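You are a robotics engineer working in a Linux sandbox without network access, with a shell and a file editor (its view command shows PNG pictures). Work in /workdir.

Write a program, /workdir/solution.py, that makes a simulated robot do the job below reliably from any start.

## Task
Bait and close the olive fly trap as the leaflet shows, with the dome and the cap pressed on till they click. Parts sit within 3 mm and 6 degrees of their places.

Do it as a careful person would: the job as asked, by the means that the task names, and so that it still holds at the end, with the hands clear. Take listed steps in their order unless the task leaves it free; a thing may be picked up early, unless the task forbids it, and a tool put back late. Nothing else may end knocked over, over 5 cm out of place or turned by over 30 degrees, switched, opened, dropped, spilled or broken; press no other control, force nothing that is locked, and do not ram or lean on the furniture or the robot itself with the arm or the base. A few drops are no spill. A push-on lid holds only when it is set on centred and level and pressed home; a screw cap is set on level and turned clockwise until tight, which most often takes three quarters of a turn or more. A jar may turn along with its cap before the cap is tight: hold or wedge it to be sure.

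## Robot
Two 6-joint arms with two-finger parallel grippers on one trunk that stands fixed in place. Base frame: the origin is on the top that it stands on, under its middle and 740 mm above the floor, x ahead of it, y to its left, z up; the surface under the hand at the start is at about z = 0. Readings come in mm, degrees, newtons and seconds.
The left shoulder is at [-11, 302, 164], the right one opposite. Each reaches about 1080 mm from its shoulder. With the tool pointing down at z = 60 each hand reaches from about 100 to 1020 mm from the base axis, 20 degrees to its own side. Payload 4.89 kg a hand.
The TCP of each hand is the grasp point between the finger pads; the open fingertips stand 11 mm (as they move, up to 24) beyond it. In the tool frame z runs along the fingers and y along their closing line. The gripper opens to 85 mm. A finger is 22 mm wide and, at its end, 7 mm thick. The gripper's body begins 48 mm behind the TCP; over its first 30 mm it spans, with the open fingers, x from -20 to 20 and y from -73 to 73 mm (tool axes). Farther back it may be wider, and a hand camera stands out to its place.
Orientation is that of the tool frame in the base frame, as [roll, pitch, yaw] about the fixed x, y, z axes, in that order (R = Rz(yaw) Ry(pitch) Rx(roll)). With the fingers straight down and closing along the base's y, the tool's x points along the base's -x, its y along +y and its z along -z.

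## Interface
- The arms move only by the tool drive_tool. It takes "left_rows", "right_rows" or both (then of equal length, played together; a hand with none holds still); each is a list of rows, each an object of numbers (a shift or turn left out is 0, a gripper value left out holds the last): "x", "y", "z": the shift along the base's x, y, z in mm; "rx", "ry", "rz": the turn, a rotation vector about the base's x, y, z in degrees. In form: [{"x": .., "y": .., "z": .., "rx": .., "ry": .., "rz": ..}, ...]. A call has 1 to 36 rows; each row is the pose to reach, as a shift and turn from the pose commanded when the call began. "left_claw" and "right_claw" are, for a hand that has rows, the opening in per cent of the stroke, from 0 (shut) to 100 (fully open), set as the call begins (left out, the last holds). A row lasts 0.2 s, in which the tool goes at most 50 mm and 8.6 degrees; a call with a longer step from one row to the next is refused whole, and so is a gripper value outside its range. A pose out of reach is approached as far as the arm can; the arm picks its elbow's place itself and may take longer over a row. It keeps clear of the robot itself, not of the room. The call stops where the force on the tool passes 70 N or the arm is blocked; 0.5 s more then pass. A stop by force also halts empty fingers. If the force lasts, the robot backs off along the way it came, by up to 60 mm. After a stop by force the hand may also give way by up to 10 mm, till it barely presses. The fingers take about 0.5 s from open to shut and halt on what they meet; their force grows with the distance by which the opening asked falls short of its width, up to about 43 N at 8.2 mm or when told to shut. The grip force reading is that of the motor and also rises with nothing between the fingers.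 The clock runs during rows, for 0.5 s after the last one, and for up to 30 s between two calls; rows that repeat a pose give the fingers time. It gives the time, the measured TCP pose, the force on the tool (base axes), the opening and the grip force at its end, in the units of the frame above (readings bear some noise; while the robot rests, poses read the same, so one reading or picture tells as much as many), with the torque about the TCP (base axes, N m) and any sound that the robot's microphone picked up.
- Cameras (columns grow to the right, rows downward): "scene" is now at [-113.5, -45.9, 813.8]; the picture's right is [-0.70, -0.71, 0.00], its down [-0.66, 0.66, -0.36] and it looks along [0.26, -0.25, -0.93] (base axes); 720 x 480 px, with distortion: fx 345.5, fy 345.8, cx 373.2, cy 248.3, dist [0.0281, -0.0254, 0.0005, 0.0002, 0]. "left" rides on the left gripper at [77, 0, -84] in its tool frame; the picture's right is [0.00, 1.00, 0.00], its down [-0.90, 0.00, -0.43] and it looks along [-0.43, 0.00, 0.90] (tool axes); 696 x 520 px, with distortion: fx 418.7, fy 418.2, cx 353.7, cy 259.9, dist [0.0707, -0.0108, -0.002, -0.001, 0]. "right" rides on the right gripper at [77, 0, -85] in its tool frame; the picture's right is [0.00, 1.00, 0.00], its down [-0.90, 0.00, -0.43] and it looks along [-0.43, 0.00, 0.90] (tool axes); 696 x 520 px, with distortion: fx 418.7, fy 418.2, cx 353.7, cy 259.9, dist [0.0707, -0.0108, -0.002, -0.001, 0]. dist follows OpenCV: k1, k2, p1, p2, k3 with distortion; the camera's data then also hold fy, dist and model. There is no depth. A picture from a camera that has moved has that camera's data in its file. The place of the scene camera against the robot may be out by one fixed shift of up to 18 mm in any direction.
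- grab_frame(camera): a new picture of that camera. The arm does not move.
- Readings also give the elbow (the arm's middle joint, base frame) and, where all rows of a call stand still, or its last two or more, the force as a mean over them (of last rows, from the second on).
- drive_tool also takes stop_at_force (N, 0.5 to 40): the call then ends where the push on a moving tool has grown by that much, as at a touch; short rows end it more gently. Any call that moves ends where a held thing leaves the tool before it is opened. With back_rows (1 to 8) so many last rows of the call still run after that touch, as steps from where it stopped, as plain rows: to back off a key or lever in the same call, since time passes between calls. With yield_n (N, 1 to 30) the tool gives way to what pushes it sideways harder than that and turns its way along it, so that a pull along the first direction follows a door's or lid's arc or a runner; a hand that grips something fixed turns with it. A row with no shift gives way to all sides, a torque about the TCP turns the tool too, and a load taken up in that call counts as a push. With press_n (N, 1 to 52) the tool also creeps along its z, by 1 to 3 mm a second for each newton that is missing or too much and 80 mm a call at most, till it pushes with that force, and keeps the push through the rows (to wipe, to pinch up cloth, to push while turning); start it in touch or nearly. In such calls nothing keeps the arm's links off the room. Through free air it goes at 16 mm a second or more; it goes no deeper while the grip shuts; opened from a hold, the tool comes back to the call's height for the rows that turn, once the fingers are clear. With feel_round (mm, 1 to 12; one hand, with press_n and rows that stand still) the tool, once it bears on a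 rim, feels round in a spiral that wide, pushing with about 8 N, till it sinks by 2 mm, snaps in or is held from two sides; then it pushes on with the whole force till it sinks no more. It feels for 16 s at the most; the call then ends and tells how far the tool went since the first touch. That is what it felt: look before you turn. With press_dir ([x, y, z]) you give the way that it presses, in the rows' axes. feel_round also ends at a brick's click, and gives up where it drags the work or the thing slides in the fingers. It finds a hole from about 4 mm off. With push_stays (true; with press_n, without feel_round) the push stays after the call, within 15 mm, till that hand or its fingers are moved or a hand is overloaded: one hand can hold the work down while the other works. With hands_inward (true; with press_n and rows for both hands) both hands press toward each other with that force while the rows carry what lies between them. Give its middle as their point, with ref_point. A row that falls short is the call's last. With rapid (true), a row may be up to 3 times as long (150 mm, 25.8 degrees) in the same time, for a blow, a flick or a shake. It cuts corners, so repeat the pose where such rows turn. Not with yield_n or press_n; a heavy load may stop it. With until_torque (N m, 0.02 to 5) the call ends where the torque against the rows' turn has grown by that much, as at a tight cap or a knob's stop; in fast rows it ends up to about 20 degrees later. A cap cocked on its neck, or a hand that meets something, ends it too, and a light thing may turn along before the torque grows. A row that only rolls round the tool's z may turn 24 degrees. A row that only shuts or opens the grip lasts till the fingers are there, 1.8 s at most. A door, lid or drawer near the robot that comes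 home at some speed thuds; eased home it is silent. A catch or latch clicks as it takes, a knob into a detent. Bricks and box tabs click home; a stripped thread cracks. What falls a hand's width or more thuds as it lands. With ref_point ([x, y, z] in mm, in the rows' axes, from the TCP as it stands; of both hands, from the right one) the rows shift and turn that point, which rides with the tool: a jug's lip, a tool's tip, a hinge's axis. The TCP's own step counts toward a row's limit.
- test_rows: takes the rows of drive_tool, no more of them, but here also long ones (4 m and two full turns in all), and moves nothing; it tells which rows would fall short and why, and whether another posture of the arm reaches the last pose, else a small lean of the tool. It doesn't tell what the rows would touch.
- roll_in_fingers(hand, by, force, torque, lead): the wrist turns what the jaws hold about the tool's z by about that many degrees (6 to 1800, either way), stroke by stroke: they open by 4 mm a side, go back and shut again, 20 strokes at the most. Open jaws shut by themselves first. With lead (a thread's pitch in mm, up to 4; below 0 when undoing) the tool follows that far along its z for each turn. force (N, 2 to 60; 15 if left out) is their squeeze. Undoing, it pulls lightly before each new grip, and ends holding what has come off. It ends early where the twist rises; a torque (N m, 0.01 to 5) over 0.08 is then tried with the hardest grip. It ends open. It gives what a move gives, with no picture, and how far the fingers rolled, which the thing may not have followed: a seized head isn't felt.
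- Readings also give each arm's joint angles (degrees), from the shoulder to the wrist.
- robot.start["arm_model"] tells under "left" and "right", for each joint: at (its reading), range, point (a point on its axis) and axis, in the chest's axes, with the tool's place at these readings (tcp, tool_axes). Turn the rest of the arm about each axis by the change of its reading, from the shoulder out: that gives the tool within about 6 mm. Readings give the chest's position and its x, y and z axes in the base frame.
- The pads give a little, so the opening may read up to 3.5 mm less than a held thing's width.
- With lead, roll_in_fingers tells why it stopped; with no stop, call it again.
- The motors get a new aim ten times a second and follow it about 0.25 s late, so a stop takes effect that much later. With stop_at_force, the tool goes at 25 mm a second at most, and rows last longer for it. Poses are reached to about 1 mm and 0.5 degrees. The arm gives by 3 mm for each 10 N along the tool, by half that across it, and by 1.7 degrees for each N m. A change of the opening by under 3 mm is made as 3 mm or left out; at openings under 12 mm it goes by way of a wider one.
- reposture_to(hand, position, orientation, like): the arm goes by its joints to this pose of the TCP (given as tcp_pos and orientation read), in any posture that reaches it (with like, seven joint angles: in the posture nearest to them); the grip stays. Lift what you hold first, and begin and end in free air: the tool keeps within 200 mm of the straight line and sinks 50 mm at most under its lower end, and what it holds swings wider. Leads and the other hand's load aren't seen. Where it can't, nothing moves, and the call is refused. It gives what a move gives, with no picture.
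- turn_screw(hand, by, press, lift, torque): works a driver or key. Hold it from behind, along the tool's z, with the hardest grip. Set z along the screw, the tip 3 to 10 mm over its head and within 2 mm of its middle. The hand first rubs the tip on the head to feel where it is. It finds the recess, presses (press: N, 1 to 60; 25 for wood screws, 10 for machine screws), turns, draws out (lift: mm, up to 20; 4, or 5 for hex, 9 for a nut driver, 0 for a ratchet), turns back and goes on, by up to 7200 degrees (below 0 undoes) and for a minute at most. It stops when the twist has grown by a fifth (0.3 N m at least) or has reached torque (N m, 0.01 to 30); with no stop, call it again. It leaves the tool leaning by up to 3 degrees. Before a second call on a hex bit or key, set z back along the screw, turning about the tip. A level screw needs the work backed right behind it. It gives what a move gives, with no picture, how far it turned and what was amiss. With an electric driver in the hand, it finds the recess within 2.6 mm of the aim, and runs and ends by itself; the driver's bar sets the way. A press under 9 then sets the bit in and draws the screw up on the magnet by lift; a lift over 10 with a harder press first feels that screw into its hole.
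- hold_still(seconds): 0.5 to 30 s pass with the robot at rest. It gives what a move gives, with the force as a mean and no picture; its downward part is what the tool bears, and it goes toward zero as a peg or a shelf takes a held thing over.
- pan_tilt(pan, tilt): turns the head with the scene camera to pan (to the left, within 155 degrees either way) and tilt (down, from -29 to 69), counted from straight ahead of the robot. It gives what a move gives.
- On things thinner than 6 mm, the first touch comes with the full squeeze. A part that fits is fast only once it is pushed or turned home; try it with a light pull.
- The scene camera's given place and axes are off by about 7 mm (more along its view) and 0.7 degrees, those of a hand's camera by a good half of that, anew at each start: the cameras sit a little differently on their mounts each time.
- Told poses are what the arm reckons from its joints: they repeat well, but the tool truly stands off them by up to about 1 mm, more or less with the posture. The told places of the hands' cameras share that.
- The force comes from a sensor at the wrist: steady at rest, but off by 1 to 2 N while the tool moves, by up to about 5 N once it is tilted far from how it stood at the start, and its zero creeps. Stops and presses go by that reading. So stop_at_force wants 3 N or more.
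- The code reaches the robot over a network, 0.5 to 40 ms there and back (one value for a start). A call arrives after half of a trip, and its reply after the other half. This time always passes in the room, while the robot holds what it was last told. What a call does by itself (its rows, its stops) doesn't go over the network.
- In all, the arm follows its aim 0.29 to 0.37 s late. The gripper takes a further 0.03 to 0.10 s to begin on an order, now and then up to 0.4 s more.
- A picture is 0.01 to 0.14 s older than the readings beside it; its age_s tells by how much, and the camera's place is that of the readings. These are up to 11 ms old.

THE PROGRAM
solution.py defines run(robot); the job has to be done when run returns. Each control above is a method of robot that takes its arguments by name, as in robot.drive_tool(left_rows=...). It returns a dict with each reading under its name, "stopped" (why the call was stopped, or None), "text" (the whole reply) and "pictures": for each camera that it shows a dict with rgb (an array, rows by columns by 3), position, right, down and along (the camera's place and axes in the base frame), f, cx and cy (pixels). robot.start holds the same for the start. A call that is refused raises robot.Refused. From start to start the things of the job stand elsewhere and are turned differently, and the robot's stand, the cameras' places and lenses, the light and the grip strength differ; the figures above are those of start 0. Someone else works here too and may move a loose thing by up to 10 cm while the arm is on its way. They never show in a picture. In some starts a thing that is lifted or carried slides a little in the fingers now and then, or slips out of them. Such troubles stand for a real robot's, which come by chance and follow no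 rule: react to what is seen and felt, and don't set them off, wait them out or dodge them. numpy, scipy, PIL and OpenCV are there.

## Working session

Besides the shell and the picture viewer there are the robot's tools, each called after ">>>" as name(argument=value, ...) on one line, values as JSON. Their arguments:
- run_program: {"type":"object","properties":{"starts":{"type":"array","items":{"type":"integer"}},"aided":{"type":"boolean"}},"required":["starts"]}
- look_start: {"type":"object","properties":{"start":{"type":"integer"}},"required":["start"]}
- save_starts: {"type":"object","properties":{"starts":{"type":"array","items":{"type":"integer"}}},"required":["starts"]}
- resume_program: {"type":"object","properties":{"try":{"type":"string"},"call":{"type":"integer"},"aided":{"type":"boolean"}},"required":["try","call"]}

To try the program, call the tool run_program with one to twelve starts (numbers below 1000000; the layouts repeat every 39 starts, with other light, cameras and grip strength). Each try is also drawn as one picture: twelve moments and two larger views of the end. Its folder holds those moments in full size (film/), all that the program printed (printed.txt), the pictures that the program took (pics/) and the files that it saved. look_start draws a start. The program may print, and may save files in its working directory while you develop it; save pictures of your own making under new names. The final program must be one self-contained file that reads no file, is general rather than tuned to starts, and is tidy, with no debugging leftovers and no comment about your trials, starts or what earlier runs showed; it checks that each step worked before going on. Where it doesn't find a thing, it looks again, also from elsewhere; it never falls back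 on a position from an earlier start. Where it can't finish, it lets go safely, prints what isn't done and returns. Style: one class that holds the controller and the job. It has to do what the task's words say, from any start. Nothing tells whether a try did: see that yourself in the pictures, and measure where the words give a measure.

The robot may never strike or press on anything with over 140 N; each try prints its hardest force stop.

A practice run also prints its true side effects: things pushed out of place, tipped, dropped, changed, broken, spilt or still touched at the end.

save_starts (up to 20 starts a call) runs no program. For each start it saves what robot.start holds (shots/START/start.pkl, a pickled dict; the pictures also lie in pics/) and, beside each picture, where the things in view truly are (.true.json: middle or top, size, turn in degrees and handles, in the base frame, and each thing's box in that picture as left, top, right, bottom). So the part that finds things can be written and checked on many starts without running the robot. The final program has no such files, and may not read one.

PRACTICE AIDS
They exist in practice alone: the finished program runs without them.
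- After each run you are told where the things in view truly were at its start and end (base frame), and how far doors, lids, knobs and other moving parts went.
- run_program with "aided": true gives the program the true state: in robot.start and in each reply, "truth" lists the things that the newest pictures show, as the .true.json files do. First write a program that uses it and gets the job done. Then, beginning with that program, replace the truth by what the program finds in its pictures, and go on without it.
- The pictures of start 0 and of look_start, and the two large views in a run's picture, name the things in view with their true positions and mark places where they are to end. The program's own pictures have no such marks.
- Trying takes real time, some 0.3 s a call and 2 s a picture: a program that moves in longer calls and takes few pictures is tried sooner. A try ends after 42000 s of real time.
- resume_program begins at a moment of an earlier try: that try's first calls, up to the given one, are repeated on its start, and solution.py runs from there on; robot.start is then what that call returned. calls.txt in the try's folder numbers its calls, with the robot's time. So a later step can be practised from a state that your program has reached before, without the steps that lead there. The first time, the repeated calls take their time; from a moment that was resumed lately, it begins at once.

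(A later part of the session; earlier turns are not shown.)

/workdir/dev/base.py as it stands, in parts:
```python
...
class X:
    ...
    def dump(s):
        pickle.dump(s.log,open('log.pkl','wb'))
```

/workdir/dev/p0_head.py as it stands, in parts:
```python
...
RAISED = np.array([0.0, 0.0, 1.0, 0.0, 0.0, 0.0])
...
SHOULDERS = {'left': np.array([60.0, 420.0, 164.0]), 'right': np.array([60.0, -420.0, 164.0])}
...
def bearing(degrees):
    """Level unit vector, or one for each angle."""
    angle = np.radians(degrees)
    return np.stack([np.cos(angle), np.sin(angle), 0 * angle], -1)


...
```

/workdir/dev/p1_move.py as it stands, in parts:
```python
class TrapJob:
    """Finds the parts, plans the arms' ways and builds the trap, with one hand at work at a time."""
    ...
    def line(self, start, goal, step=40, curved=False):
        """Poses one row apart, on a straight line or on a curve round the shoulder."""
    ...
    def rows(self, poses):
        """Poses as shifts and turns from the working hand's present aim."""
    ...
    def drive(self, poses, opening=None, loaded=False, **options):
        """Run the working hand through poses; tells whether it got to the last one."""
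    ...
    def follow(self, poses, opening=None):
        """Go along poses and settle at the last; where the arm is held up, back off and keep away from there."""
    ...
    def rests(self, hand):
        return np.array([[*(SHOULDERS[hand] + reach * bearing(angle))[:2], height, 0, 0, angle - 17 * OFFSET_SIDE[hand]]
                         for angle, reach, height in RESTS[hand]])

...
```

```bash
cd /workdir/dev; sed -n 301,600p p3_job.py; cat p4_run.py; cat dbg.py; cat build.sh
```

```text
        for i in np.argsort(0.1 * apart(grid, near) - np.minimum(space, 80)):
            part = part_at(grip.kind, grid[i])
            cover = self.overlap(self.overview, part)
            if space[i] > 15 and cover and cover.bare > 0.85 and len(options) < 12:
                merit = min(self.ease(hand, grip, setting(grip, grid[i]))[0], self.ease_of_taking(taker, part)[0])
                if merit > 0:
                    options.append((merit + 0.2 * min(space[i], 80) - 0.02 * apart(grid[i], near), grid[i]))
        return max(options, key=lambda option: option[0], default=(0, None))[1]

    # ------------------------------------------------------------------ handling

    def approach(self, part, grip):
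        """Bring the open fingers over a part, looking from high up and from close by.

        Gives the part and the pose to grip it at.
        """
        opening, tilt = grip.width + 16, tilt_of(part)

        def hover():
            tips = self.hand_balls(taking(grip, part)[:1], opening)[0, :4, 2].min() - 6
            return surface(part, 30)[:, 2].max() + 15 + 20 * (part.kind == 'cap') - tips

        poses = self.ranked(taking(grip, part), opening, part)[:3] + RAISED * hover()
        above = self.over(middle(part), [surface(part, 30)[:, 2].max() + 130])[:3]
        high = np.r_[above, poses + RAISED * 90] if grip.lean else np.r_[poses + RAISED * 90, above]
        self.travel(np.r_[high, poses[:2] + RAISED * 30], opening)
        for close_by in (False, True, True, True):
            aimed = self.aims[self.hand] - RAISED * hover()
            view = self.look()
            part = self.find_again(view, part)
            if abs(tilt_of(part) - tilt) > 15:
                raise Setback(f'the {part.kind} does not rest as it seemed to')
            poses = taking(grip, part) if tilt_of(part) > 1 else standing(grip, part.foot, [aimed[5]])
            off = np.linalg.norm(np.c_[poses[:, :2] - aimed[:2], wrap(poses[:, 5] - aimed[5]) / 2], axis=1)
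            if close_by and off.min() < 6:
                if part.kind == 'cap':
                    grip.loop = self.loop_angle(view, part) - aimed[5]
                return part, poses[off.argmin()]
            self.travel(self.ranked(taking(grip, part), opening, part) + RAISED * hover(), depth=hover())
        raise Setback(f'the {part.kind} does not stay in one place')

    def close_on(self, grip, widths, height):
        """Shut the fingers on a part that is to lie between two widths, and rise."""
        opening = self.read('opening')
        self.set_fingers(grip.width - 12)
        if not widths[0] < self.read('opening') < widths[1]:
            self.set_fingers(opening)
            self.rise(height + 20)
            raise Setback(f'the fingers did not close on the {grip.kind}')
        self.held = grip
        self.rise(height)

    def pick(self, part, grip):
        """Take a part and lift it."""
        try:
            part, goal = self.approach(part, grip)
        except NoWay:
            self.barred.append(((self.hand, grip.lean), part.foot))
            raise
        above = np.r_[goal[:2], self.aims[self.hand][2], goal[3:]]
        self.move(above)
        self.forget(part)
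        if not self.drive(np.r_[self.line(above, goal, 4), [goal]], stop_at_force=6):
            self.move(above, 20)
            raise Setback(f'the fingers met something on their way to the {part.kind}')
        self.close_on(grip, (grip.width - 8, grip.width + 3), 30 if self.on_trap(part) else 15)

    def clear_bowl(self, view):
        """Lift a tablet that lies loose in the bowl, with the fingers reaching down between its wall and its cone."""
        def strays():
            taken = [self.cup_place(self.bowl, cup) for cup in self.cups[self.filled]]
            return [middle(part) for part in self.spot(view, 'tablet', SEATS['tablet'][0])
                    if self.on_trap(part) and all(apart(middle(part), cup) > 12 for cup in taken)]

        if not strays():
            return
        for height in (65, 7):
            stray = strays()[0]
            yaws = direction(stray - self.bowl.foot) + np.array([0, 180, 8, -8, 172, 188])
            place = self.bowl.foot + unit((stray - self.bowl.foot) * [1, 1, 0]) * 38 + (fingertip(33) + height) * UP
            poses = self.ranked(np.array([[*place, 0, 0, yaw] for yaw in yaws]), 33, self.bowl)
            if height > 50:
                self.travel(poses, 33, depth=58)
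                view = self.look()
            if not len(poses) or not strays():
                raise Setback('the tablet in the bowl is out of reach')
        goal = poses[abs(wrap(poses[:, 5] - self.aims[self.hand][5])).argmin()]
        self.move(goal + RAISED * 45, 10)
        self.lower(goal, 45, 0)
        grip = grip_on('tablet')
        grip.sound = False
        self.close_on(grip, (15, 31), 50)

    def lower(self, goal, guided=0, past=3):
        """Sink in small steps to a pose, or a little past it, until something bears; gives the height left.

        Below some height the part is guided, and the steps may be longer.
        """
        self.unloaded = self.read('ft_force')[2]
        height = self.aims[self.hand][2] - goal[2]
        while height > -past:
            height -= 5 if 7 < height < guided else 2
            if not self.drive(np.array([goal + RAISED * height])) or self.push() > 2.5:
                break
        return self.read('tcp_pos')[2] - goal[2]

    def push(self):
        return self.read('ft_force')[2] - self.unloaded

    def press(self):
        """Push down, harder and harder, until a click is heard; tells whether one was."""
        for _ in range(20):
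            if self.clicked or self.push() > 55:
                break
            self.drive(np.array([self.aims[self.hand] - RAISED * 1.5]), loaded=True)
        return self.clicked

    def release(self, spare, height):
        """Take the load off, open the fingers by some mm and rise."""
        self.drive(np.array([self.aims[self.hand] + RAISED * max(0.3 * self.push() - 0.3, 0)] * 2), loaded=True)
        width, self.held = max(self.held.width, self.read('opening')), None
        self.set_fingers(width + spare)
        self.rise(height)

    def set_down(self, taker):
        """Set the held part on the work top, where the taker can get at it."""
        grip = self.held
        place = self.free_place(self.hand, grip, taker, self.aims[self.hand])
        if place is None:
            raise Setback(f'there is no free place for the {grip.kind}')
        poses = self.ranked(setting(grip, place), grip.width + 16)
        yaw = self.travel(poses + RAISED * 60, depth=60)[5]
        sure = self.fit_held(self.look())
        goal = setting(grip, place, [yaw])[0]
        self.move(goal + RAISED * (6 if sure else 14), 10)
        if self.lower(goal, past=12) > 12:
            self.rise(40)
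            raise Setback('something lies where the part was to be set down')
        part = resting(grip.kind, place, grip.tilt, yaw + 180 * (grip.lean > 0))
        part.doubt = 10
        self.loose.append(part)
        self.release(16, 70)

    def bring(self, part, taker):
        """Move a part, with whichever hand can get at it, to where the taker can; stand it up as far as one grip allows."""
        tilt, options = tilt_of(part), []
        leans = (0, 15, 30, 45) if tilt < 1 else (35, 45, 55, 90, 110, 130)
        for hand, lean in product(SHOULDERS, {sign * lean for lean in leans for sign in (1, -1)}):
            merit, pose = self.ease_of_taking(hand, part, lean)
            for end in (0,) + FALLS[part.kind]:
                strain = abs(pose[4]) + abs(abs(lean) - end)
                if merit > 0 and end < tilt + 5:
                    options.append((merit - 0.15 * strain - 0.5 * end + 5 * (hand == self.hand), hand, lean, end, pose))
        for _, hand, lean, end, pose in sorted(options, key=lambda option: -option[0])[:12]:
            grip = grip_on(part.kind, lean)
            grip.sound, grip.tilt = False, end
            if self.free_place(hand, grip, taker, part.foot) is not None:
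                self.hand = hand
                self.make_room(pose[None])
                if hand not in self.calibrated:
                    return self.calibrate(part)
                self.pick(part, grip)
                return self.set_down(taker)
        self.forget(part)
        self.barred = []
        raise Setback(f'no hand can get at the {part.kind}')

    def fetch(self, kind):
        """Take a part of a kind with a hand that can seat it, or do what that needs first."""
        hand, part, poses = self.choose(kind)
        if poses is None:
            return self.bring(part, hand)
        if kind == 'dome' and any(self.hemmed_in(arm) for arm in SHOULDERS):
            for other in self.loose:
                if self.ease_of_taking(hand, other)[0] < 0:
                    return self.bring(other, hand)
        self.hand = hand
        self.make_room(poses)
        if hand not in self.calibrated:
            return self.calibrate(part)
        return self.pick(part, grip_on(kind))

    def line_up(self):
        """Bring the held part over its seat by looking at both; gives the tool pose at which it is home."""
        kind = self.held.kind
        opening = self.held.width + 16
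        entry = SEATS[kind][1] - SEATS[kind][0]
        lifts = {'tablet': [65, entry + 8], 'dome': [30]}.get(kind, [entry + 15])
        for _ in range(6):
            stands = self.ranked(self.seat_poses(self.hand, self.held), opening, self.bowl) + RAISED * lifts[0]
            if kind == 'dome':
                stands[:, :3] -= 130 * bearing(stands[:, 5])
                clear = np.min(self.room(self.hand, stands, opening, self.held, alone=True), 0)
                stands = stands[np.argsort(clear < 15, kind='stable')]
            yaw = self.travel(stands, depth=lifts[0] * (kind != 'dome'))[5]
            view = self.look()
            if not self.fit_held(view):
                self.held.sound = False
                raise Setback(f'the {kind} does not sit in the fingers as it should')
            stayed = self.find_trap(view)
            place = min(self.seats(kind), key=lambda seat: apart(seat, self.in_hand().foot))
            if stayed and (kind == 'dome' or apart(place, self.in_hand().foot) < 12):
                lifts = lifts[1:]
            if not lifts:
                home = standing(self.held, place, [yaw])[0]
                if kind == 'dome':
                    self.travel([home + RAISED * 30], depth=30)
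                self.move(home + RAISED * (entry + 6), 5)
                return home
        raise Setback('the trap does not stay in one place')

    def is_home(self, part):
        return tilt_of(part) < 6 and any(np.linalg.norm(part.foot - seat) < 3 for seat in self.seats(part.kind))

    def count(self, part):
        """Note that a part is in its place."""
        if part.kind == 'tablet':
            self.filled.append(abs(wrap(self.cups - direction(part.foot - self.bowl.foot))).argmin())
        self.done.append(part.kind)
        self.bumps = []

    def seat(self):
        """Put the held part in its place, press it home if it snaps on, and check it."""
        kind = self.held.kind
        try:
            home = self.line_up()
        except NoWay:
            self.held.sound = False
            raise
        self.clicked = False
        entry = SEATS[kind][1] - SEATS[kind][0]
        left = self.lower(home, entry - 6)
        if not (-3 < left < 3.5 and (kind not in SNAPS or self.press())):
            self.held.sound = False
            self.move(home + RAISED * (entry + 12), 5)
            raise Setback(f'the {kind} did not go home')
        part = self.in_hand()
        self.release(4.6 if kind == 'tablet' else 14, 50)
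        if kind not in SNAPS:
            view = self.look()
            self.find_trap(view)
            part = self.fit_on_trap(view, kind)
            if part.support < 0.45 or not self.is_home(part):
                self.upset.add(kind)
                raise Setback(f'the {kind} does not sit right')
        self.count(part)

    # ------------------------------------------------------------------ the job

    def advance(self, kind):
        """Do the next thing that brings a part of a kind nearer to its place."""
        if self.held:
            return self.seat() if self.held.sound else self.set_down(self.hand)
        if not self.bowl or self.lacking(kind) > 0 and (kind in self.upset or all(p.kind != kind for p in self.loose)):
            return self.search(kind)
        self.look_over()
        return self.fetch(kind) if any(part.kind == kind for part in self.loose) else None

    def stand_back(self):
        """Raise the working hand and look again."""
        with suppress(Setback, self.robot.Refused):
            self.travel(np.r_[self.over(self.aims[self.hand], (300, 250))[:4], self.rests(self.hand)])
            self.take_stock(self.look())
        self.look_over()

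    def run(self):
        for self.hand in SHOULDERS:
            self.drive(self.line(self.aims[self.hand], self.aims[self.hand] + RAISED * max(450 - self.aims[self.hand][2], 0)))
        self.look_over()
        with suppress(Setback, self.robot.Refused):
            self.survey(STEPS)
        setbacks = 0
        for _ in range(80):
            if len(self.done) == len(STEPS) or setbacks > 14:
                break
            try:
                self.advance(STEPS[len(self.done)])
            except (Setback, self.robot.Refused) as setback:
                print(f'Setback: {setback}.')
                setbacks += 1
                self.stand_back()
        for _ in range(3):
            with suppress(Setback, self.robot.Refused):
                if self.held:
                    self.set_down(self.hand)
        with suppress(Setback, self.robot.Refused):
            self.travel(self.rests(self.hand))
        undone = STEPS[len(self.done):]
        print(f"Not done: {', '.join(undone)}." if undone else 'The trap is baited and closed.')


def run(robot):
    TrapJob(robot).run()
import pickle, traceback, time
np.set_printoptions(precision=1, suppress=True, linewidth=200)
KIND={'fly trap bowl':'bowl','bait tablet':'tablet','lure basket':'basket','scent lure':'lure','clear trap dome':'dome','hanger cap':'cap'}
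class Tap:
    def __init__(s,robot,job): s._r=robot; s._j=job; s.start=robot.start; s.Refused=robot.Refused
    def __getattr__(s,name):
        f=getattr(s._r,name)
        def call(**kw):
            r=f(**kw); j=s._j; j.calls+=1
            if name=='grab_frame': j.last_pic=r
            elif name=='drive_tool':
                h='left' if 'left_rows' in kw else 'right'
                j.say(f"  #{j.calls} t{r['time']} {h[0]} n{len(kw[h+'_rows'])}",r[h+'_tcp_pos'],r[h+'_orientation'],'F',r[h+'_ft_force'],'o',r[h+'_opening'],r[h+'_finger_force'],r.get('heard') or '',(r['stopped'] or '')[:150])
                j.fmax=max(j.fmax,np.linalg.norm(r[h+'_ft_force']))
            elif name=='test_rows' and 'fall short' in r['text']: j.say('  VETO',r['text'][-260:])
            return r
        return call
class Dbg(TrapJob):
    def __init__(s,robot):
        s.calls=0; s.out=open('dbg.txt','w'); s.log=[]; s.fmax=0; s.quiet=False
        super().__init__(Tap(robot,s))
    def say(s,*a): print(*a,file=s.out,flush=True)
    def look(s,camera=None):
        v=super().look(camera); p=dict(s.last_pic['pictures'][v.camera]); p['rgb']=cv2.imencode('.png',np.ascontiguousarray(p['rgb']))[1]
        s.log.append(dict(tag=f'#{s.calls}',cam=v.camera,pic=p,state={k:x for k,x in s.reading.items() if k not in('pictures','arm_model')},truth=s.last_pic.get('truth'),
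            job={k:pickle.loads(pickle.dumps(getattr(s,k))) for k in ('upset','mounts','hand','loose','bowl','cups','filled','done','held','leaflet','wood')}))
        s.say(f'LOOK {len(s.log)-1} {v.camera} #{s.calls}',' '.join(f"{KIND[t['name']]}{t['centre']}".replace('.0','').replace(' ','') for t in s.last_pic.get('truth') or [] if t['name'] in KIND))
        return v
    def refine(s,views,part,*a,**k):
        f=super().refine(views,part,*a,**k)
        if s.quiet: return f
        s.say('   fit',part.kind,f.foot,'d',f.foot-part.foot,'tilt',slant(f.axis)[:2],f'sup {f.support:.2f} n{f.borne_out}')
        return f
    def take_stock(s,v):
        super().take_stock(v); s.say('   stock',' '.join(f'{p.kind}({p.foot[0]:.0f},{p.foot[1]:.0f})~{p.doubt:.0f}' for p in [s.bowl]+s.loose if p))
def _wrap(name):
    def f(s,*a,**k):
        s.say(name.upper(),s.hand,*[getattr(x,'kind',x if isinstance(x,str) else '') for x in a],f'#{s.calls}')
        s.quiet=name=='fit_held'
        try: r=getattr(TrapJob,name)(s,*a,**k)
        except Setback as e: s.say(' !!',name,e); raise
        s.quiet=False
        if name=='calibrate': s.say('   mount',np.round(s.mounts[s.hand],2).tolist(),'scene',s.mounts['scene'][:3],'leaflet',s.leaflet)
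        if name=='fit_held': s.say('   held',r,s.held.kind,s.held.foot,slant(DOWN@s.held.axis)[:2],'mid',middle(s.in_hand()))
        if name in('lower','press'): s.say('   ->',name,r,'push',round(s.push(),1))
        return r
    setattr(Dbg,name,f)
for _n in ('survey','calibrate','pick','seat','bring','set_down','fit_held','lower','press','make_room','advance','search','search_trap','clear_bowl','stand_back'): _wrap(_n)
def run(robot):
    j=Dbg(robot); t=time.time()
    try: j.run()
    except Exception: traceback.print_exc(limit=-4); j.say(traceback.format_exc())
    print('calls',j.calls,'pics',len(j.log),'real',round(time.time()-t),'fmax',round(j.fmax))
    pickle.dump(j.log,open('log.pkl','wb'))
#!/bin/bash
cd /workdir/dev
if [ "$1" = final ]; then cat p0_head.py p1_move.py p2_see.py p3_job.py p4_run.py > ../solution.py; else cat p0_head.py p1_move.py p2_see.py p3_job.py dbg.py > ../solution.py; fi
python3 -m py_compile ../solution.py && wc -l ../solution.py; rm -rf ../__pycache__
```

```bash
cd /workdir/dev; cat ed.py; ls ../runs | tail -12; for s in 16 19 27; do echo "=== $s"; grep -vE "^  #|^   fit|^   stock|^LOOK" ../runs/020_start$s/dbg.txt | cut -c1-300 | head -40; done
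```

```text
def sub(f,a,b,n=1):
    f='/workdir/dev/'+{'0':'p0_head.py','1':'p1_move.py','2':'p2_see.py','3':'p3_job.py'}.get(str(f),str(f))
    s=open(f).read(); assert s.count(a)>=1,('missing',a); assert n is None or s.count(a)==n,('count',s.count(a),a); open(f,'w').write(s.replace(a,b))
def method(f,name,text):
    import re
    f='/workdir/dev/'+{'0':'p0_head.py','1':'p1_move.py','2':'p2_see.py','3':'p3_job.py'}[str(f)]
    s=open(f).read(); m=re.search(r'^    def '+name+r'\(.*?(?=^    def |^    @|^    # ---|\Z)',s,re.S|re.M); assert m,name
    open(f,'w').write(s[:m.start()]+(text.strip('\n')+'\n\n' if text else '')+s[m.end():])
019_start4
019_start7
019_start8
019_start9
020_start12
020_start13
020_start16
020_start19
020_start20
020_start24
020_start27
020_start7
=== 16
SURVEY right  #4
USE right left  #4
ADVANCE right tablet #11
USE right right  #13
CALIBRATE right #13
   mount [-0.89, -0.89, 8.14, -0.19, -0.42, 0.01] scene [-16.6   5.    0. ] leaflet namespace(foot=array([439.4, -28. ,   0. ]), yaw=np.float64(45.0), score=np.float32(0.90012807))
ADVANCE right tablet #26
USE right right  #28
PICK right tablet tablet #28
ADVANCE right tablet #38
SEAT right #38
FIT_HELD right  #41
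   held True tablet [-1.8 -1.  34.4] [0.  0.8] mid [ 345.7 -391.6   80.2]
FIT_HELD right  #44
   held True tablet [-2.1 -1.3 34.4] [0.  0.4] mid [ 345.7 -390.2   31.3]
LOWER right   #45
   -> lower 0.29617417118273437 push 4.1
ADVANCE right tablet #57
USE right right  #59
PICK right tablet tablet #59
ADVANCE right tablet #69
SEAT right #69
FIT_HELD right  #73
   held True tablet [-2.6  0.8 34. ] [-0.   1.1] mid [ 338.4 -465.1   80.1]
FIT_HELD right  #76
   held True tablet [-2.5  1.  33.7] [-0.   1.5] mid [ 337.9 -466.1   32. ]
LOWER right   #77
   -> lower 0.3367909428273066 push 6.5
ADVANCE right tablet #89
USE right left  #91
CALIBRATE left #94
 !! calibrate there is no clear way for the arm
 !! advance there is no clear way for the arm
STAND_BACK left #94
ADVANCE left tablet #99
USE left left  #101
CALIBRATE left #101
 !! calibrate there is no clear way for the arm
 !! advance there is no clear way for the arm
STAND_BACK left #101
=== 19
SURVEY right  #4
USE right left  #4
ADVANCE right tablet #26
USE right right  #28
CALIBRATE right #28
  VETO right hand would fall short: row 12, 13, 14, 15, 16, 17, 18, 19, 20 (row 12: the arm would meet the robot's body; short by 17.0 mm and 2.0 degrees; another posture of the arm reaches the last pose)
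  VETO right hand would fall short: row 12, 13, 14, 15, 16, 17, 18, 19, 20 (row 12: the arm would meet the robot's body; short by 17.0 mm and 1.0 degrees; another posture of the arm reaches the last pose)
  VETO right hand would fall short: row 12, 13, 14, 15, 16, 17, 18, 19, 20 (row 12: the arm would meet the robot's body; short by 17.0 mm and 2.0 degrees; another posture of the arm reaches the last pose)
  VETO right hand would fall short: row 12, 13, 14, 15, 16, 17, 18, 19, 20 (row 12: the arm would meet the robot's body; short by 17.0 mm and 1.0 degrees; another posture of the arm reaches the last pose)
  VETO right hand would fall short: row 12, 13, 14, 15, 16, 17, 18, 19, 20 (row 12: the arm would meet the robot's body; short by 17.0 mm and 1.0 degrees; another posture of the arm reaches the last pose)
  VETO right hand would fall short: row 12, 13, 14, 15, 16, 17, 18, 19, 20 (row 12: the arm would meet the robot's body; short by 17.0 mm and 0.0 degrees; another posture of the arm reaches the last pose)
  VETO right hand would fall short: row 12, 13, 14, 15, 16, 17, 18, 19, 20 (row 12: the arm would meet the robot's body; short by 17.0 mm and 2.0 degrees; another posture of the arm reaches the last pose)
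  VETO right hand would fall short: row 12, 13, 14, 15, 16, 17, 18, 19, 20 (row 12: the arm would meet the robot's body; short by 17.0 mm and 3.0 degrees; another posture of the arm reaches the last pose)
USE right right  #36
  VETO right hand would fall short: row 12, 13, 14, 15, 16, 17, 18, 19, 20 (row 12: the arm would meet the robot's body; short by 17.0 mm and 2.0 degrees; another posture of the arm reaches the last pose)
USE right right  #37
  VETO right hand would fall short: row 12, 13, 14, 15, 16, 17, 18, 19, 20 (row 12: the arm would meet the robot's body; short by 17.0 mm and 1.0 degrees; another posture of the arm reaches the last pose)
USE right right  #38
  VETO right hand would fall short: row 12, 13, 14, 15, 16, 17, 18, 19, 20 (row 12: the arm would meet the robot's body; short by 17.0 mm and 2.0 degrees; another posture of the arm reaches the last pose)
USE right right  #39
  VETO right hand would fall short: row 12, 13, 14, 15, 16, 17, 18, 19, 20 (row 12: the arm would meet the robot's body; short by 17.0 mm and 1.0 degrees; another posture of the arm reaches the last pose)
USE right right  #40
  VETO right hand would fall short: row 12, 13, 14, 15, 16, 17, 18, 19, 20 (row 12: the arm would meet the robot's body; short by 17.0 mm and 1.0 degrees; another posture of the arm reaches the last pose)
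USE right right  #41
  VETO right hand would fall short: row 12, 13, 14, 15, 16, 17, 18, 19, 20 (row 12: the arm would meet the robot's body; short by 17.0 mm and 0.0 degrees; another posture of the arm reaches the last pose)
USE right right  #42
  VETO right hand would fall short: row 12, 13, 14, 15, 16, 17, 18, 19, 20 (row 12: the arm would meet the robot's body; short by 17.0 mm and 2.0 degrees; another posture of the arm reaches the last pose)
USE right right  #43
  VETO right hand would fall short: row 12, 13, 14, 15, 16, 17, 18, 19, 20 (row 12: the arm would meet the robot's body; short by 17.0 mm and 3.0 degrees; another posture of the arm reaches the last pose)
 !! calibrate there is no clear way for the arm
 !! advance there is no clear way for the arm
STAND_BACK right #44
ADVANCE right tablet #49
USE right right  #51
CALIBRATE right #51
  VETO right hand would fall short: row 11, 12, 13, 14, 15, 16, 17, 18, 19 (row 11: the arm would meet the robot's body; short by 14.0 mm and 0.0 degrees; another posture of the arm reaches the last pose)
  VETO right hand would fall short: row 11, 12, 13, 14, 15, 16, 17, 18, 19 (row 11: the arm would meet the robot's body; short by 14.0 mm and 0.0 degrees; another posture of the arm reaches the last pose)
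  VETO right hand would fall short: row 11, 12, 13, 14, 15, 16, 17, 18, 19 (row 11: the arm would meet the robot's body; short by 14.0 mm and 1.0 degrees; another posture of the arm reaches the last pose)
  VETO right hand would fall short: row 11, 12, 13, 14, 15, 16, 17, 18, 19 (row 11: the arm would meet the robot's body; short by 14.0 mm and 1.0 degrees; another posture of the arm reaches the last pose)
  VETO right hand would fall short: row 11, 12, 13, 14, 15, 16, 17, 18, 19 (row 11: the arm would meet the robot's body; short by 14.0 mm and 0.0 degrees; another posture of the arm reaches the last pose)
=== 27
SURVEY right  #4
USE right left  #4
ADVANCE right tablet #11
USE right left  #13
CALIBRATE left #16
   mount [1.85, -0.63, -0.29, -0.49, -0.28, 0.41] scene [-6.4 -6.9  0. ] leaflet namespace(foot=array([446.6, -36.9,   0. ]), yaw=np.float64(45.0), score=np.float32(0.7817119))
ADVANCE left tablet #29
USE left left  #31
PICK left tablet tablet #31
ADVANCE left tablet #41
SEAT left #41
FIT_HELD left  #44
   held True tablet [-2.1 -0.  34.5] [0.  0.3] mid [ 227.3 -280.3   80. ]
FIT_HELD left  #47
   held True tablet [-2.   0.2 34.4] [0.  0.4] mid [ 227.5 -279.8   31. ]
LOWER left   #48
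   -> lower 0.4052329066025493 push 7.0
ADVANCE left tablet #60
USE left left  #62
PICK left tablet tablet #62
ADVANCE left tablet #72
SEAT left #72
FIT_HELD left  #76
   held True tablet [-3.2  0.1 33.8] [0.  1.6] mid [ 151.2 -278.1   80.1]
FIT_HELD left  #79
   held True tablet [-3.3 -0.1 33.8] [0.  1.3] mid [ 151.6 -278.9   30.9]
LOWER left   #80
   -> lower 0.5729083695799417 push 6.6
ADVANCE left tablet #92
USE left left  #94
PICK left tablet tablet #94
ADVANCE left tablet #104
SEAT left #104
FIT_HELD left  #108
   held True tablet [-1.2 -0.6 34.3] [-0.   1.4] mid [ 187.5 -344.8   80.7]
FIT_HELD left  #111
   held True tablet [-1.9 -0.8 34.5] [-0.   0.4] mid [ 189.2 -345.2   31.5]
LOWER left   #112
   -> lower 0.35499666754292036 push 4.1
ADVANCE left dome #124
```

```bash
cd /workdir/dev; sed -n 1,60p ../runs/020_start19/dbg.txt | cut -c1-260 | grep -v "^   fit" | head -48; echo; grep -vE "^   fit|^   stock|^LOOK" ../runs/020_start27/dbg.txt | cut -c1-260 | awk '/ADVANCE left dome/{f=1} f' | head -60
```

```text
  #1 t1.3 l n3 [386.4, -36.0, 449.8] [180.0, 0.0, 180.0] F [0.0, -0.1, -0.5] o 85.3 0.0  
  #2 t2.9 r n5 [397.0, -453.8, 450.2] [-180.0, 0.1, 179.9] F [-1.0, 0.4, -0.7] o 85.3 0.1  
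LOOK 0 scene #4 bowl[234,-225,22] tablet[397,-154,11] tablet[358,-327,11] basket[91,-95,19] lure[370,-104,22] dome[415,-519,48] cap[539,-314,29]
   stock bowl(234,-233)~32 dome(415,-527)~32 lure(370,-108)~34 tablet(398,-160)~36 basket(87,-101)~38 cap(539,-320)~41 tablet(359,-335)~42
SURVEY right  #4
USE right left  #4
  #6 t7.6 r n10 [476.8, -614.2, 450.3] [180.0, -0.1, 138.2] F [-0.5, 0.4, -0.1] o 85.3 0.0  
  #8 t10.2 l n10 [363.5, 115.9, 620.1] [179.9, 0.1, 152.1] F [-0.1, 0.1, -0.4] o 85.3 0.0  
LOOK 1 scene #10 bowl[234,-225,22] tablet[397,-154,11] tablet[358,-327,11] basket[91,-95,19] lure[370,-104,22] dome[415,-519,48] cap[539,-314,29]
   stock bowl(234,-233)~32 dome(415,-527)~33 lure(369,-108)~34 tablet(397,-160)~37 basket(87,-101)~38 cap(539,-320)~42 tablet(358,-335)~42
LOOK 2 left #11 bowl[234,-225,22] tablet[397,-154,11] tablet[358,-327,11] basket[91,-95,19] lure[370,-104,22] dome[415,-519,48] cap[539,-314,29]
   stock bowl(233,-231)~25 lure(369,-109)~25 tablet(396,-160)~26 dome(412,-528)~28 tablet(356,-335)~28 cap(538,-322)~30 basket(87,-101)~39
  #13 t15.1 r n12 [504.2, -300.9, 449.8] [179.8, -0.2, 177.7] F [-0.8, -0.5, -0.4] o 85.3 0.1  
LOOK 3 scene #15 bowl[234,-225,22] tablet[397,-154,11] tablet[358,-327,11] basket[91,-95,19] lure[370,-104,22] dome[415,-519,48] cap[539,-314,29]
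   stock bowl(233,-231)~25 lure(369,-109)~26 tablet(396,-160)~27 dome(412,-528)~29 tablet(356,-335)~29 cap(538,-322)~31 basket(87,-101)~38
LOOK 4 right #16 bowl[234,-225,22] tablet[397,-154,11] tablet[358,-327,11] basket[91,-95,19] lure[370,-104,22] dome[415,-519,48] cap[539,-314,29]
   stock bowl(233,-231)~25 tablet(396,-151)~18 dome(412,-515)~18 cap(537,-312)~19 lure(369,-109)~27 tablet(356,-335)~30 basket(87,-101)~39
  #18 t20.1 r n12 [476.8, -614.9, 450.1] [-179.8, -0.1, 138.3] F [-0.5, -0.4, -0.4] o 85.3 0.1  
LOOK 5 scene #20 bowl[234,-225,22] tablet[397,-154,11] tablet[358,-327,11] basket[91,-95,19] lure[370,-104,22] dome[415,-519,48] cap[539,-314,29]
   stock bowl(233,-231)~25 tablet(396,-151)~19 dome(412,-515)~19 cap(537,-312)~20 lure(369,-109)~28 tablet(356,-335)~31 basket(87,-101)~38
LOOK 6 right #21 bowl[234,-225,22] tablet[397,-154,11] tablet[358,-327,11] basket[91,-95,19] lure[370,-104,22] dome[415,-519,48] cap[539,-314,29]
   stock bowl(233,-231)~25 dome(415,-514)~18 tablet(396,-151)~20 cap(537,-312)~21 lure(369,-109)~29 tablet(356,-335)~32 basket(87,-101)~39
  #23 t25.0 r n12 [254.5, -837.2, 450.4] [179.8, 0.1, 98.0] F [-0.5, -0.1, -0.4] o 85.3 0.0  
LOOK 7 scene #25 bowl[234,-225,22] tablet[397,-154,11] tablet[358,-327,11] tablet[162,-379,11] basket[91,-95,19] lure[370,-104,22] dome[415,-519,48] cap[539,-314,29]
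   stock bowl(233,-231)~25 dome(415,-514)~19 tablet(396,-151)~21 cap(537,-312)~22 lure(369,-109)~30 tablet(159,-387)~33 tablet(356,-335)~33 basket(87,-101)~38
LOOK 8 right #26 bowl[234,-225,22] tablet[397,-154,11] tablet[358,-327,11] tablet[162,-379,11] basket[91,-95,19] lure[370,-104,22] dome[415,-519,48] cap[539,-314,29]
   stock bowl(233,-231)~25 dome(415,-514)~20 tablet(396,-151)~22 cap(537,-312)~23 lure(369,-109)~31 tablet(159,-387)~34 tablet(356,-335)~34 basket(87,-101)~39
ADVANCE right tablet #26
LOOK 9 scene #28 bowl[234,-225,22] tablet[397,-154,11] tablet[358,-327,11] tablet[162,-379,11] basket[91,-95,19] lure[370,-104,22] dome[415,-519,48] cap[539,-314,29]
   stock bowl(233,-231)~25 dome(415,-514)~21 tablet(396,-151)~23 cap(537,-312)~24 lure(369,-109)~32 tablet(159,-387)~33 tablet(356,-335)~35 basket(87,-101)~38
USE right right  #28
CALIBRATE right #28
  VETO right hand would fall short: row 12, 13, 14, 15, 16, 17, 18, 19, 20 (row 12: the arm would meet the robot's body; short by 17.0 mm and 2.0 degrees; another posture of the arm reaches the last pose)
  VETO right hand would fall short: row 12, 13, 14, 15, 16, 17, 18, 19, 20 (row 12: the arm would meet the robot's body; short by 17.0 mm and 1.0 degrees; another posture of the arm reaches the last pose)
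  VETO right hand would fall short: row 12, 13, 14, 15, 16, 17, 18, 19, 20 (row 12: the arm would meet the robot's body; short by 17.0 mm and 2.0 degrees; another posture of the arm reaches the last pose)
  VETO right hand would fall short: row 12, 13, 14, 15, 16, 17, 18, 19, 20 (row 12: the arm would meet the robot's body; short by 17.0 mm and 1.0 degrees; another posture of the arm reaches the last pose)
  VETO right hand would fall short: row 12, 13, 14, 15, 16, 17, 18, 19, 20 (row 12: the arm would meet the robot's body; short by 17.0 mm and 1.0 degrees; another posture of the arm reaches the last pose)
  VETO right hand would fall short: row 12, 13, 14, 15, 16, 17, 18, 19, 20 (row 12: the arm would meet the robot's body; short by 17.0 mm and 0.0 degrees; another posture of the arm reaches the last pose)
  VETO right hand would fall short: row 12, 13, 14, 15, 16, 17, 18, 19, 20 (row 12: the arm would meet the robot's body; short by 17.0 mm and 2.0 degrees; another posture of the arm reaches the last pose)
  VETO right hand would fall short: row 12, 13, 14, 15, 16, 17, 18, 19, 20 (row 12: the arm would meet the robot's body; short by 17.0 mm and 3.0 degrees; another posture of the arm reaches the last pose)
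USE right right  #36
  VETO right hand would fall short: row 12, 13, 14, 15, 16, 17, 18, 19, 20 (row 12: the arm would meet the robot's body; short by 17.0 mm and 2.0 degrees; another posture of the arm reaches the last pose)
USE right right  #37
  VETO right hand would fall short: row 12, 13, 14, 15, 16, 17, 18, 19, 20 (row 12: the arm would meet the robot's body; short by 17.0 mm and 1.0 degrees; another posture of the arm reaches the last pose)
USE right right  #38
  VETO right hand would fall short: row 12, 13, 14, 15, 16, 17, 18, 19, 20 (row 12: the arm would meet the robot's body; short by 17.0 mm and 2.0 degrees; another posture of the arm reaches the last pose)
USE right right  #39
  VETO right hand would fall short: row 12, 13, 14, 15, 16, 17, 18, 19, 20 (row 12: the arm would meet the robot's body; short by 17.0 mm and 1.0 degrees; another posture of the arm reaches the last pose)

ADVANCE left dome #124
BRING left basket left #126
USE left right  #126
  #128 t157.4 l n20 [363.7, 116.0, 618.9] [179.9, 0.0, 151.8] F [-0.3, 0.3, -0.3] o 25.2 0.1  
  #129 t158.6 l n2 [363.8, 115.6, 619.2] [179.9, 0.0, 151.8] F [-0.2, 0.1, -0.1] o 25.2 0.0  
CALIBRATE right basket #129
  #131 t163.3 r n20 [225.1, -707.6, 329.2] [179.9, 0.1, 91.3] F [0.0, 0.5, -0.1] o 85.2 0.1  
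  #132 t168.1 r n20 [231.6, -324.9, 201.8] [179.7, 0.2, 168.5] F [0.8, 0.7, 0.7] o 85.2 0.0  
  #133 t170.0 r n6 [189.7, -301.3, 183.2] [-179.8, 0.1, 179.9] F [0.5, 0.3, 0.5] o 85.2 0.1  
 !! calibrate there is no clear way for the arm
 !! bring there is no clear way for the arm
 !! advance there is no clear way for the arm
STAND_BACK right #134
  #136 t172.3 r n7 [189.5, -301.2, 299.7] [-179.8, 0.0, 179.9] F [0.1, -0.1, 0.1] o 85.2 0.0  
ADVANCE right dome #139
BRING right cap left #141
USE right right  #141
CALIBRATE right cap #141
  #143 t177.9 r n7 [189.8, -301.4, 182.9] [-179.8, 0.1, 179.9] F [0.7, 0.9, 0.0] o 85.2 0.1  
 !! calibrate there is no clear way for the arm
 !! bring there is no clear way for the arm
 !! advance there is no clear way for the arm
STAND_BACK right #144
  #146 t180.3 r n7 [190.1, -301.4, 299.6] [179.7, -0.3, 179.9] F [0.5, 0.7, -0.1] o 85.2 0.0  
ADVANCE right dome #149
BRING right cap left #151
USE right right  #151
CALIBRATE right cap #151
  #153 t185.8 r n7 [189.6, -301.3, 183.0] [179.7, -0.2, 179.9] F [-0.1, 0.6, 0.1] o 85.2 0.0  
 !! calibrate there is no clear way for the arm
 !! bring there is no clear way for the arm
 !! advance there is no clear way for the arm
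STAND_BACK right #154
  #156 t188.2 r n7 [189.4, -301.0, 300.2] [-179.8, -0.2, -179.6] F [0.4, 1.1, 0.2] o 85.2 0.2  
ADVANCE right dome #159
BRING right cap left #161
USE right right  #161
CALIBRATE right cap #161
  #163 t193.8 r n7 [189.9, -301.3, 183.1] [-179.8, 0.1, 179.9] F [0.3, 0.4, 0.6] o 85.2 0.1  
 !! calibrate there is no clear way for the arm
 !! bring there is no clear way for the arm
 !! advance there is no clear way for the arm
STAND_BACK right #164
  #166 t196.2 r n7 [189.7, -301.3, 300.0] [-179.8, 0.1, 179.9] F [0.2, 0.6, 0.2] o 85.2 0.1  
ADVANCE right dome #169
BRING right cap left #171
USE right right  #171
CALIBRATE right cap #171
  #173 t202.1 r n7 [189.9, -301.5, 183.3] [179.7, 0.1, 179.9] F [0.8, 0.4, -0.3] o 85.2 0.0  
 !! calibrate there is no clear way for the arm
 !! bring there is no clear way for the arm
 !! advance there is no clear way for the arm
STAND_BACK right #174
  #176 t204.4 r n7 [189.6, -301.3, 299.4] [179.7, 0.1, 179.9] F [0.7, 0.6, -0.3] o 85.2 0.2  
ADVANCE right dome #179
BRING right cap left #181
USE right right  #181
CALIBRATE right cap #181
  #183 t210.4 r n7 [189.9, -301.5, 182.9] [-179.8, 0.1, -179.6] F [0.8, 0.7, 0.4] o 85.2 0.0  
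 !! calibrate there is no clear way for the arm
```

```bash
cd /workdir/dev; cat sim.py; cat par.sh; cat sim_why.py; cat off.py
```

```text
"""Kinematic dry run of the planner: python3 sim.py first last seed [drop]"""
import sys,pickle,time,io,contextlib,traceback
from plan_test import *
np.set_printoptions(precision=0,suppress=True,linewidth=200)
class Refused(Exception): pass
class Sim(TrapJob):
    def __init__(s,n,seed,drop):
        s.rng=rng=np.random.default_rng(seed*100+n); W=world(n)
        super().__init__(SimpleNamespace(start=dict(st),Refused=Refused,pan_tilt=lambda **k:None))
        s.true=W.loose; s.tb=W.bowl; s.tl=W.leaflet; s.tc=W.cups; s.ev=[]; s.worst=[99,99]; s.drop=drop; s.rowsn=0; s.grasped=None
        if seed:
            things=s.true+[s.tb]
            for k in rng.permutation(len(things))[:3]:
                p=things[k]
                for _ in range(50):
                    q=p.foot+bearing(rng.uniform(0,360))*rng.uniform(30,100); r=extent(p.kind)[0]
                    if s.ok(q,r,p): p.foot=q; break
            s.tc=s.tc+rng.uniform(0,120)
        if drop:
            p=s.true[rng.integers(len(s.true))]; t=rng.choice(FALLS[p.kind][:2]); q=resting(p.kind,p.foot,t,rng.uniform(0,360)); p.foot,p.axis=q.foot,q.axis; s.ev.append(f'[{p.kind} {t} {p.foot[:2]}]')
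        s.aims={'left':np.array([560,100.,450,0,0,0]),'right':np.array([560,-280.,450,0,0,0])}; s.sync()
    def ok(s,q,r,p):
        return (all(apart(q,o.foot)>r+extent(o.kind)[0]+25 for o in s.true+[s.tb] if o is not p) and (q-s.tl.foot)@bearing(s.tl.yaw)<-r-30
          and all(apart(q,sh)>r+(115 if p.kind=='bowl' else 100) for sh in SHOULDERS.values()) and apart(q,0*q)>r+75 and q[0]>-20+r and q[1]>-560)
    def sync(s):
        for h,a in s.aims.items():
            s.reading[h+'_tcp_pos']=a[:3].copy(); s.reading[h+'_orientation']=Rotation.from_matrix(tool_axes(a)).as_euler('xyz',degrees=True)
    def drive(s,poses,opening=None,loaded=False,**k):
        s.rowsn+=len(poses)
        if opening is not None: s.reading[s.hand+'_opening']=opening
        P=np.r_[[s.aims[s.hand]],poses]; U=s.unwound(P)
        if abs(np.diff(U[:,5])).max()>8.6: s.ev.append('YAWJUMP')
        if s.bowl:
            g,m=s.room(s.hand,poses,s.read('opening'),s.held)
            if m.min()<s.worst[1]: s.worst[1]=m.min(); s.where=(sys._getframe(3).f_code.co_name,s.hand,poses[m.argmin()])
        s.aims[s.hand]=poses[-1].copy(); s.sync(); return True
    def in_reach(s,poses): return s.room(s.hand,poses,30,things=[])[1].min()>-10
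    def look(s,c=None): return SimpleNamespace(axes=np.column_stack([UP,UP,bearing(s.aims[s.hand][5])]))
    def spot_leaflet(s,v): s.tl.score=1; return s.tl
    def take_stock(s,v):
        s.loose=list(s.true); s.bowl=s.tb
    def find_again(s,v,p): s.take_stock(v); return min((o for o in s.loose if o.kind==p.kind),key=lambda o:apart(o.foot,p.foot))
    def find_trap(s,v): s.cups=s.tc; return True
    def fit_held(s,v): return True
    def fit_on_trap(s,v,k): p=s.last; p.support=1; return p
    def refine(s,v,p,*a,**k): p.support=1; return p
    def centre_on(s,v,p): return p
    def loop_angle(s,v,c): return s.rng.uniform(0,180)
    def overlap(s,v,p): return SimpleNamespace(bare=float(p.foot[0]>120))
    def lower(s,goal,*a,**k): s.drive(s.line(s.aims[s.hand],goal)); return 0
    def press(s): return True
    def push(s): return 0
    def close_on(s,grip,w,h):
        s.held=grip; s.reading[s.hand+'_opening']=grip.width; m=middle(s.in_hand()); p=min(s.true,key=lambda o:np.linalg.norm(middle(o)-m))
        assert np.linalg.norm(middle(p)-m)<1 and abs(p.axis@s.in_hand().axis)>.999,'grasp'
        s.true=[o for o in s.true if o is not p]; s.ev.append(s.hand[0].upper()+grip.kind[0]+(f'{grip.lean}>{grip.tilt}' if not grip.sound else '')); s.rise(h)
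    def release(s,sp,h):
        s.last=p=s.in_hand()
        if not s.on_trap(p):
            assert abs(surface(p,5)[:,2].min())<.5 and np.linalg.norm(p.foot-s.loose[-1].foot)<1,'set'; s.true.append(s.loose[-1])
        super().release(sp,h)
if __name__=='__main__':
  a=[int(x) for x in sys.argv[1:]]; bad=0
  for n in range(a[0],a[1]+1):
    J=Sim(n,a[2],len(a)>3 and a[3]); t=time.time(); o=io.StringIO()
    try:
        with contextlib.redirect_stdout(o): J.run()
    except Exception: o.write(traceback.format_exc(limit=-3))
    L=o.getvalue().strip().split('\n'); ok=len(J.done)==7
    if not ok or len(L)>1 or J.worst[1]<-3 or len(J.ev)>7+2*(len(a)>3) or 'v' in __import__('os').environ.get('V',''):
        print(n,'OK ' if ok else 'BAD',' '.join(J.ev),f'rows {J.rowsn} m{J.worst[1]:.0f}',J.where if J.worst[1]<-3 else '',f'{time.time()-t:.0f}s',list(dict.fromkeys(x.replace('Setback: ','') for x in L[:-1]+L[-1:]*(not ok))),flush=True)
#!/bin/bash
cd /workdir/dev; export OMP_NUM_THREADS=1 OPENBLAS_NUM_THREADS=1
python3 sim.py 0 19 "$@" > s1.txt 2>&1 &  python3 sim.py 20 38 "$@" > s2.txt 2>&1; wait; cat s1.txt s2.txt | sed "s/^/s$1 /" | cut -c1-330
from sim import *
def terms(J,hand,P,opening):
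    arm,reach=J.arm_balls(hand,P); tool=J.hand_balls(P,opening,J.held); idle=J.whole_arm(OTHER[hand],J.aims[OTHER[hand]][None])
    d=dict(gap=J.from_things(tool,J.loose+J.trap()),reach=reach,self=J.between(tool,arm[:,:8]),armth=J.from_things(arm[:,2:],J.loose+J.trap()),fixT=J.between(tool,FIXED_BALLS),fixA=J.between(arm[:,8:],FIXED_BALLS),idle=J.between(np.concatenate([tool,arm],1),idle))
    return ' '.join(f'{k}={v.min():.0f}' for k,v in d.items() if v.min()<19)
class W(Sim):
    n=0
    def travel(s,goals,opening=None,depth=0):
        try: return super().travel(goals,opening,depth)
        except NoWay:
            s.n+=1
            if s.n<=2:
                h=s.hand; a=s.aims[h]; o=opening or s.read('opening')
                print(' NOWAY in',[sys._getframe(k).f_code.co_name for k in (1,2,3)],s.ev,h,'from',a,'idle',s.aims[OTHER[h]],'goals',len(goals),'swing',s.swing(h),'bowl',s.bowl.foot[:2],'start:',terms(s,h,a[None],o),file=sys.stderr)
                for g in goals[:2]:
                    hi=lambda p:np.r_[p[:2],max(p[2],260),p[3:]]
                    print('   goal',g,terms(s,h,g[None],o),'| line',terms(s,h,s.line(hi(a),hi(g),15),o),'| curve',terms(s,h,s.line(hi(a),hi(g),15,True),o),'| route',s.route(g,o,True) is not None,file=sys.stderr)
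            raise
for a in sys.argv[1:]:
    v=[int(x) for x in a.split(':')]+[0,0]; print('==',a,file=sys.stderr); J=W(*v[:3])
    with contextlib.redirect_stdout(io.StringIO()): J.run()
import sys,pickle,time,copy
src=''.join(open(f'/workdir/dev/{f}.py').read() for f in ('p0_head','p1_move','p2_see','p3_job'))
exec(compile(src,'sol','exec'))
np.set_printoptions(precision=2,suppress=True,linewidth=200)
KIND={'fly trap bowl':'bowl','bait tablet':'tablet','lure basket':'basket','scent lure':'lure','clear trap dome':'dome','hanger cap':'cap'}
def log(run):
    import glob
    return pickle.load(open(glob.glob(f'/workdir/runs/{run}*/log.pkl' if 'start' not in run else f'/workdir/runs/{run}/log.pkl')[0],'rb'))
def load(l,J=None):
    if J is None:
        J=TrapJob(SimpleNamespace(start=l['state']))
        for k,v in copy.deepcopy(l['job']).items(): setattr(J,k,v)
    J.reading=l['state']; p=dict(l['pic']); p['rgb']=cv2.imdecode(p['rgb'],1)
    v=J.make_view(l['cam'],p); v.rgb=p['rgb']; v.truth=[(KIND[t['name']],np.array(t['centre'])) for t in l['truth'] or [] if t['name'] in KIND]
    return J,v
def overlay(J,v,parts,size=480,others=()):
    pts=np.concatenate([J.silhouette(v,p) for p in parts]); c=(pts.min(0)+pts.max(0))/2; h=(pts.max(0)-pts.min(0)).max()/2+10; s=size/2/h
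    M=np.array([[s,0,size/2-s*c[0]],[0,s,size/2-s*c[1]]]); im=cv2.warpAffine(np.ascontiguousarray(v.rgb[:,:,::-1]),M,(size,size),flags=cv2.INTER_CUBIC)
    im=(255*(im/255.)**.7).astype(np.uint8)
    for p in parts:
        t=J.trace(v,p,1,[o for o in others if o is not p]); uv=J.project(v,p.foot+t.local@upright_to(p.axis).T)
        for q,m,w in zip(uv,((uv-t.pixels)*t.normals).sum(1),t.weight):
            cv2.circle(im,tuple(((q-c)*s+size/2).round().astype(int)),1,(255,0,0) if abs(m)<1.2 and w>.2 else (255,0,255),-1)
    return im
def sheet(ims,cols):
    while len(ims)%cols: ims.append(ims[0]*0)
    cv2.imwrite('/workdir/dev/sheet.jpg',np.vstack([np.hstack(ims[i:i+cols]) for i in range(0,len(ims),cols)]),[1,90])
if __name__=='__main__':
    # off.py cols scale run:i,j run:k ...
    ims=[]; sc=float(sys.argv[2])
    for a in sys.argv[3:]:
        r,idx=a.split(':'); L=log(r)
        for i in map(int,idx.split(',')):
            im=cv2.resize(np.ascontiguousarray(cv2.imdecode(L[i]['pic']['rgb'],1)[:,:,::-1]),(int(696*sc),int(520*sc)),interpolation=cv2.INTER_AREA)
            cv2.putText(im,f'{r[-7:]}:{i}',(5,16),0,.5,(255,0,255),2); ims.append(im)
    sheet(ims,int(sys.argv[1]))
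```

```bash
cd /workdir/dev; cat > probe.py <<'EOF'
import pickle
def run(robot):
    J=TrapJob(robot); out=[]
    for J.hand in SHOULDERS:
        J.drive(J.line(J.aims[J.hand], J.aims[J.hand] + RAISED * max(450 - J.aims[J.hand][2], 0)))
    J.hand='right'; J.follow(J.line(J.aims['right'],J.rests('right')[1],curved=True))
    J.hand='left'; J.follow(J.line(J.aims['left'],J.rests('left')[0],curved=True))
    J.hand='right'; sh=SHOULDERS['right']
    for h in (60,150,250,350,450,600):
        for b in range(-105,100,20):
            far=np.array([*(sh+400*bearing(b))[:2],h,0,0,b-17])
            lead=J.line(J.aims['right'],far+RAISED*max(0,300-h),200,True); lead=lead[np.unique(np.linspace(0,len(lead)-1,5).round().astype(int))]
            rs=np.r_[400,np.arange(320,140,-7.)]
            P=np.array([[*(sh+r*bearing(b))[:2],h,0,0,b-np.degrees(np.arcsin(134/r))] for r in rs])
            P=np.r_[lead,P]
            t=robot.test_rows(**J.rows(P))['text']
            out.append((h,b,P,t))
    pickle.dump(out,open('probe.pkl','wb'))
EOF
cat p0_head.py p1_move.py p2_see.py p3_job.py probe.py > ../solution.py
```

```text
(no output)
```

>>> run_program(starts=[0], aided=true)

```text
start 0: the program ran to its end; ended at 11 s after 70 calls; force stops 0; side effects: none; picture: runs/021_start0/film.png
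truly, at the start (base frame, mm): fly trap bowl middle [334.0, -50.0, 22.0], turned 142.0 degrees; bait tablet middle [253.0, -178.0, 11.0], turned 36.0 degrees; bait tablet middle [143.0, -243.0, 11.0], turned 36.0 degrees; lure basket middle [182.0, 41.0, 19.0], turned 4.0 degrees; scent lure middle [409.0, -154.0, 22.0], turned -167.0 degrees; clear trap dome middle [278.0, -382.0, 48.0], turned 21.0 degrees; hanger cap middle [320.0, -224.0, 29.0], turned -138.0 degrees; taped carton of refills middle [806.0, -269.0, 55.0], turned -50.0 degrees; leaflet middle [488.0, 72.0, 133.0], turned -45.0 degrees
truly, at the end (base frame, mm): fly trap bowl middle [334.0, -50.0, 22.0], turned 142.0 degrees; bait tablet middle [253.0, -178.0, 11.0], turned 36.0 degrees; bait tablet middle [143.0, -243.0, 11.0], turned 36.0 degrees; bait tablet middle [176.0, -306.0, 11.0], turned 170.0 degrees; lure basket middle [182.0, 41.0, 19.0], turned 4.0 degrees; scent lure middle [409.0, -154.0, 22.0], turned -167.0 degrees; clear trap dome middle [278.0, -382.0, 48.0], turned 21.0 degrees; hanger cap middle [320.0, -224.0, 29.0], turned -138.0 degrees
```

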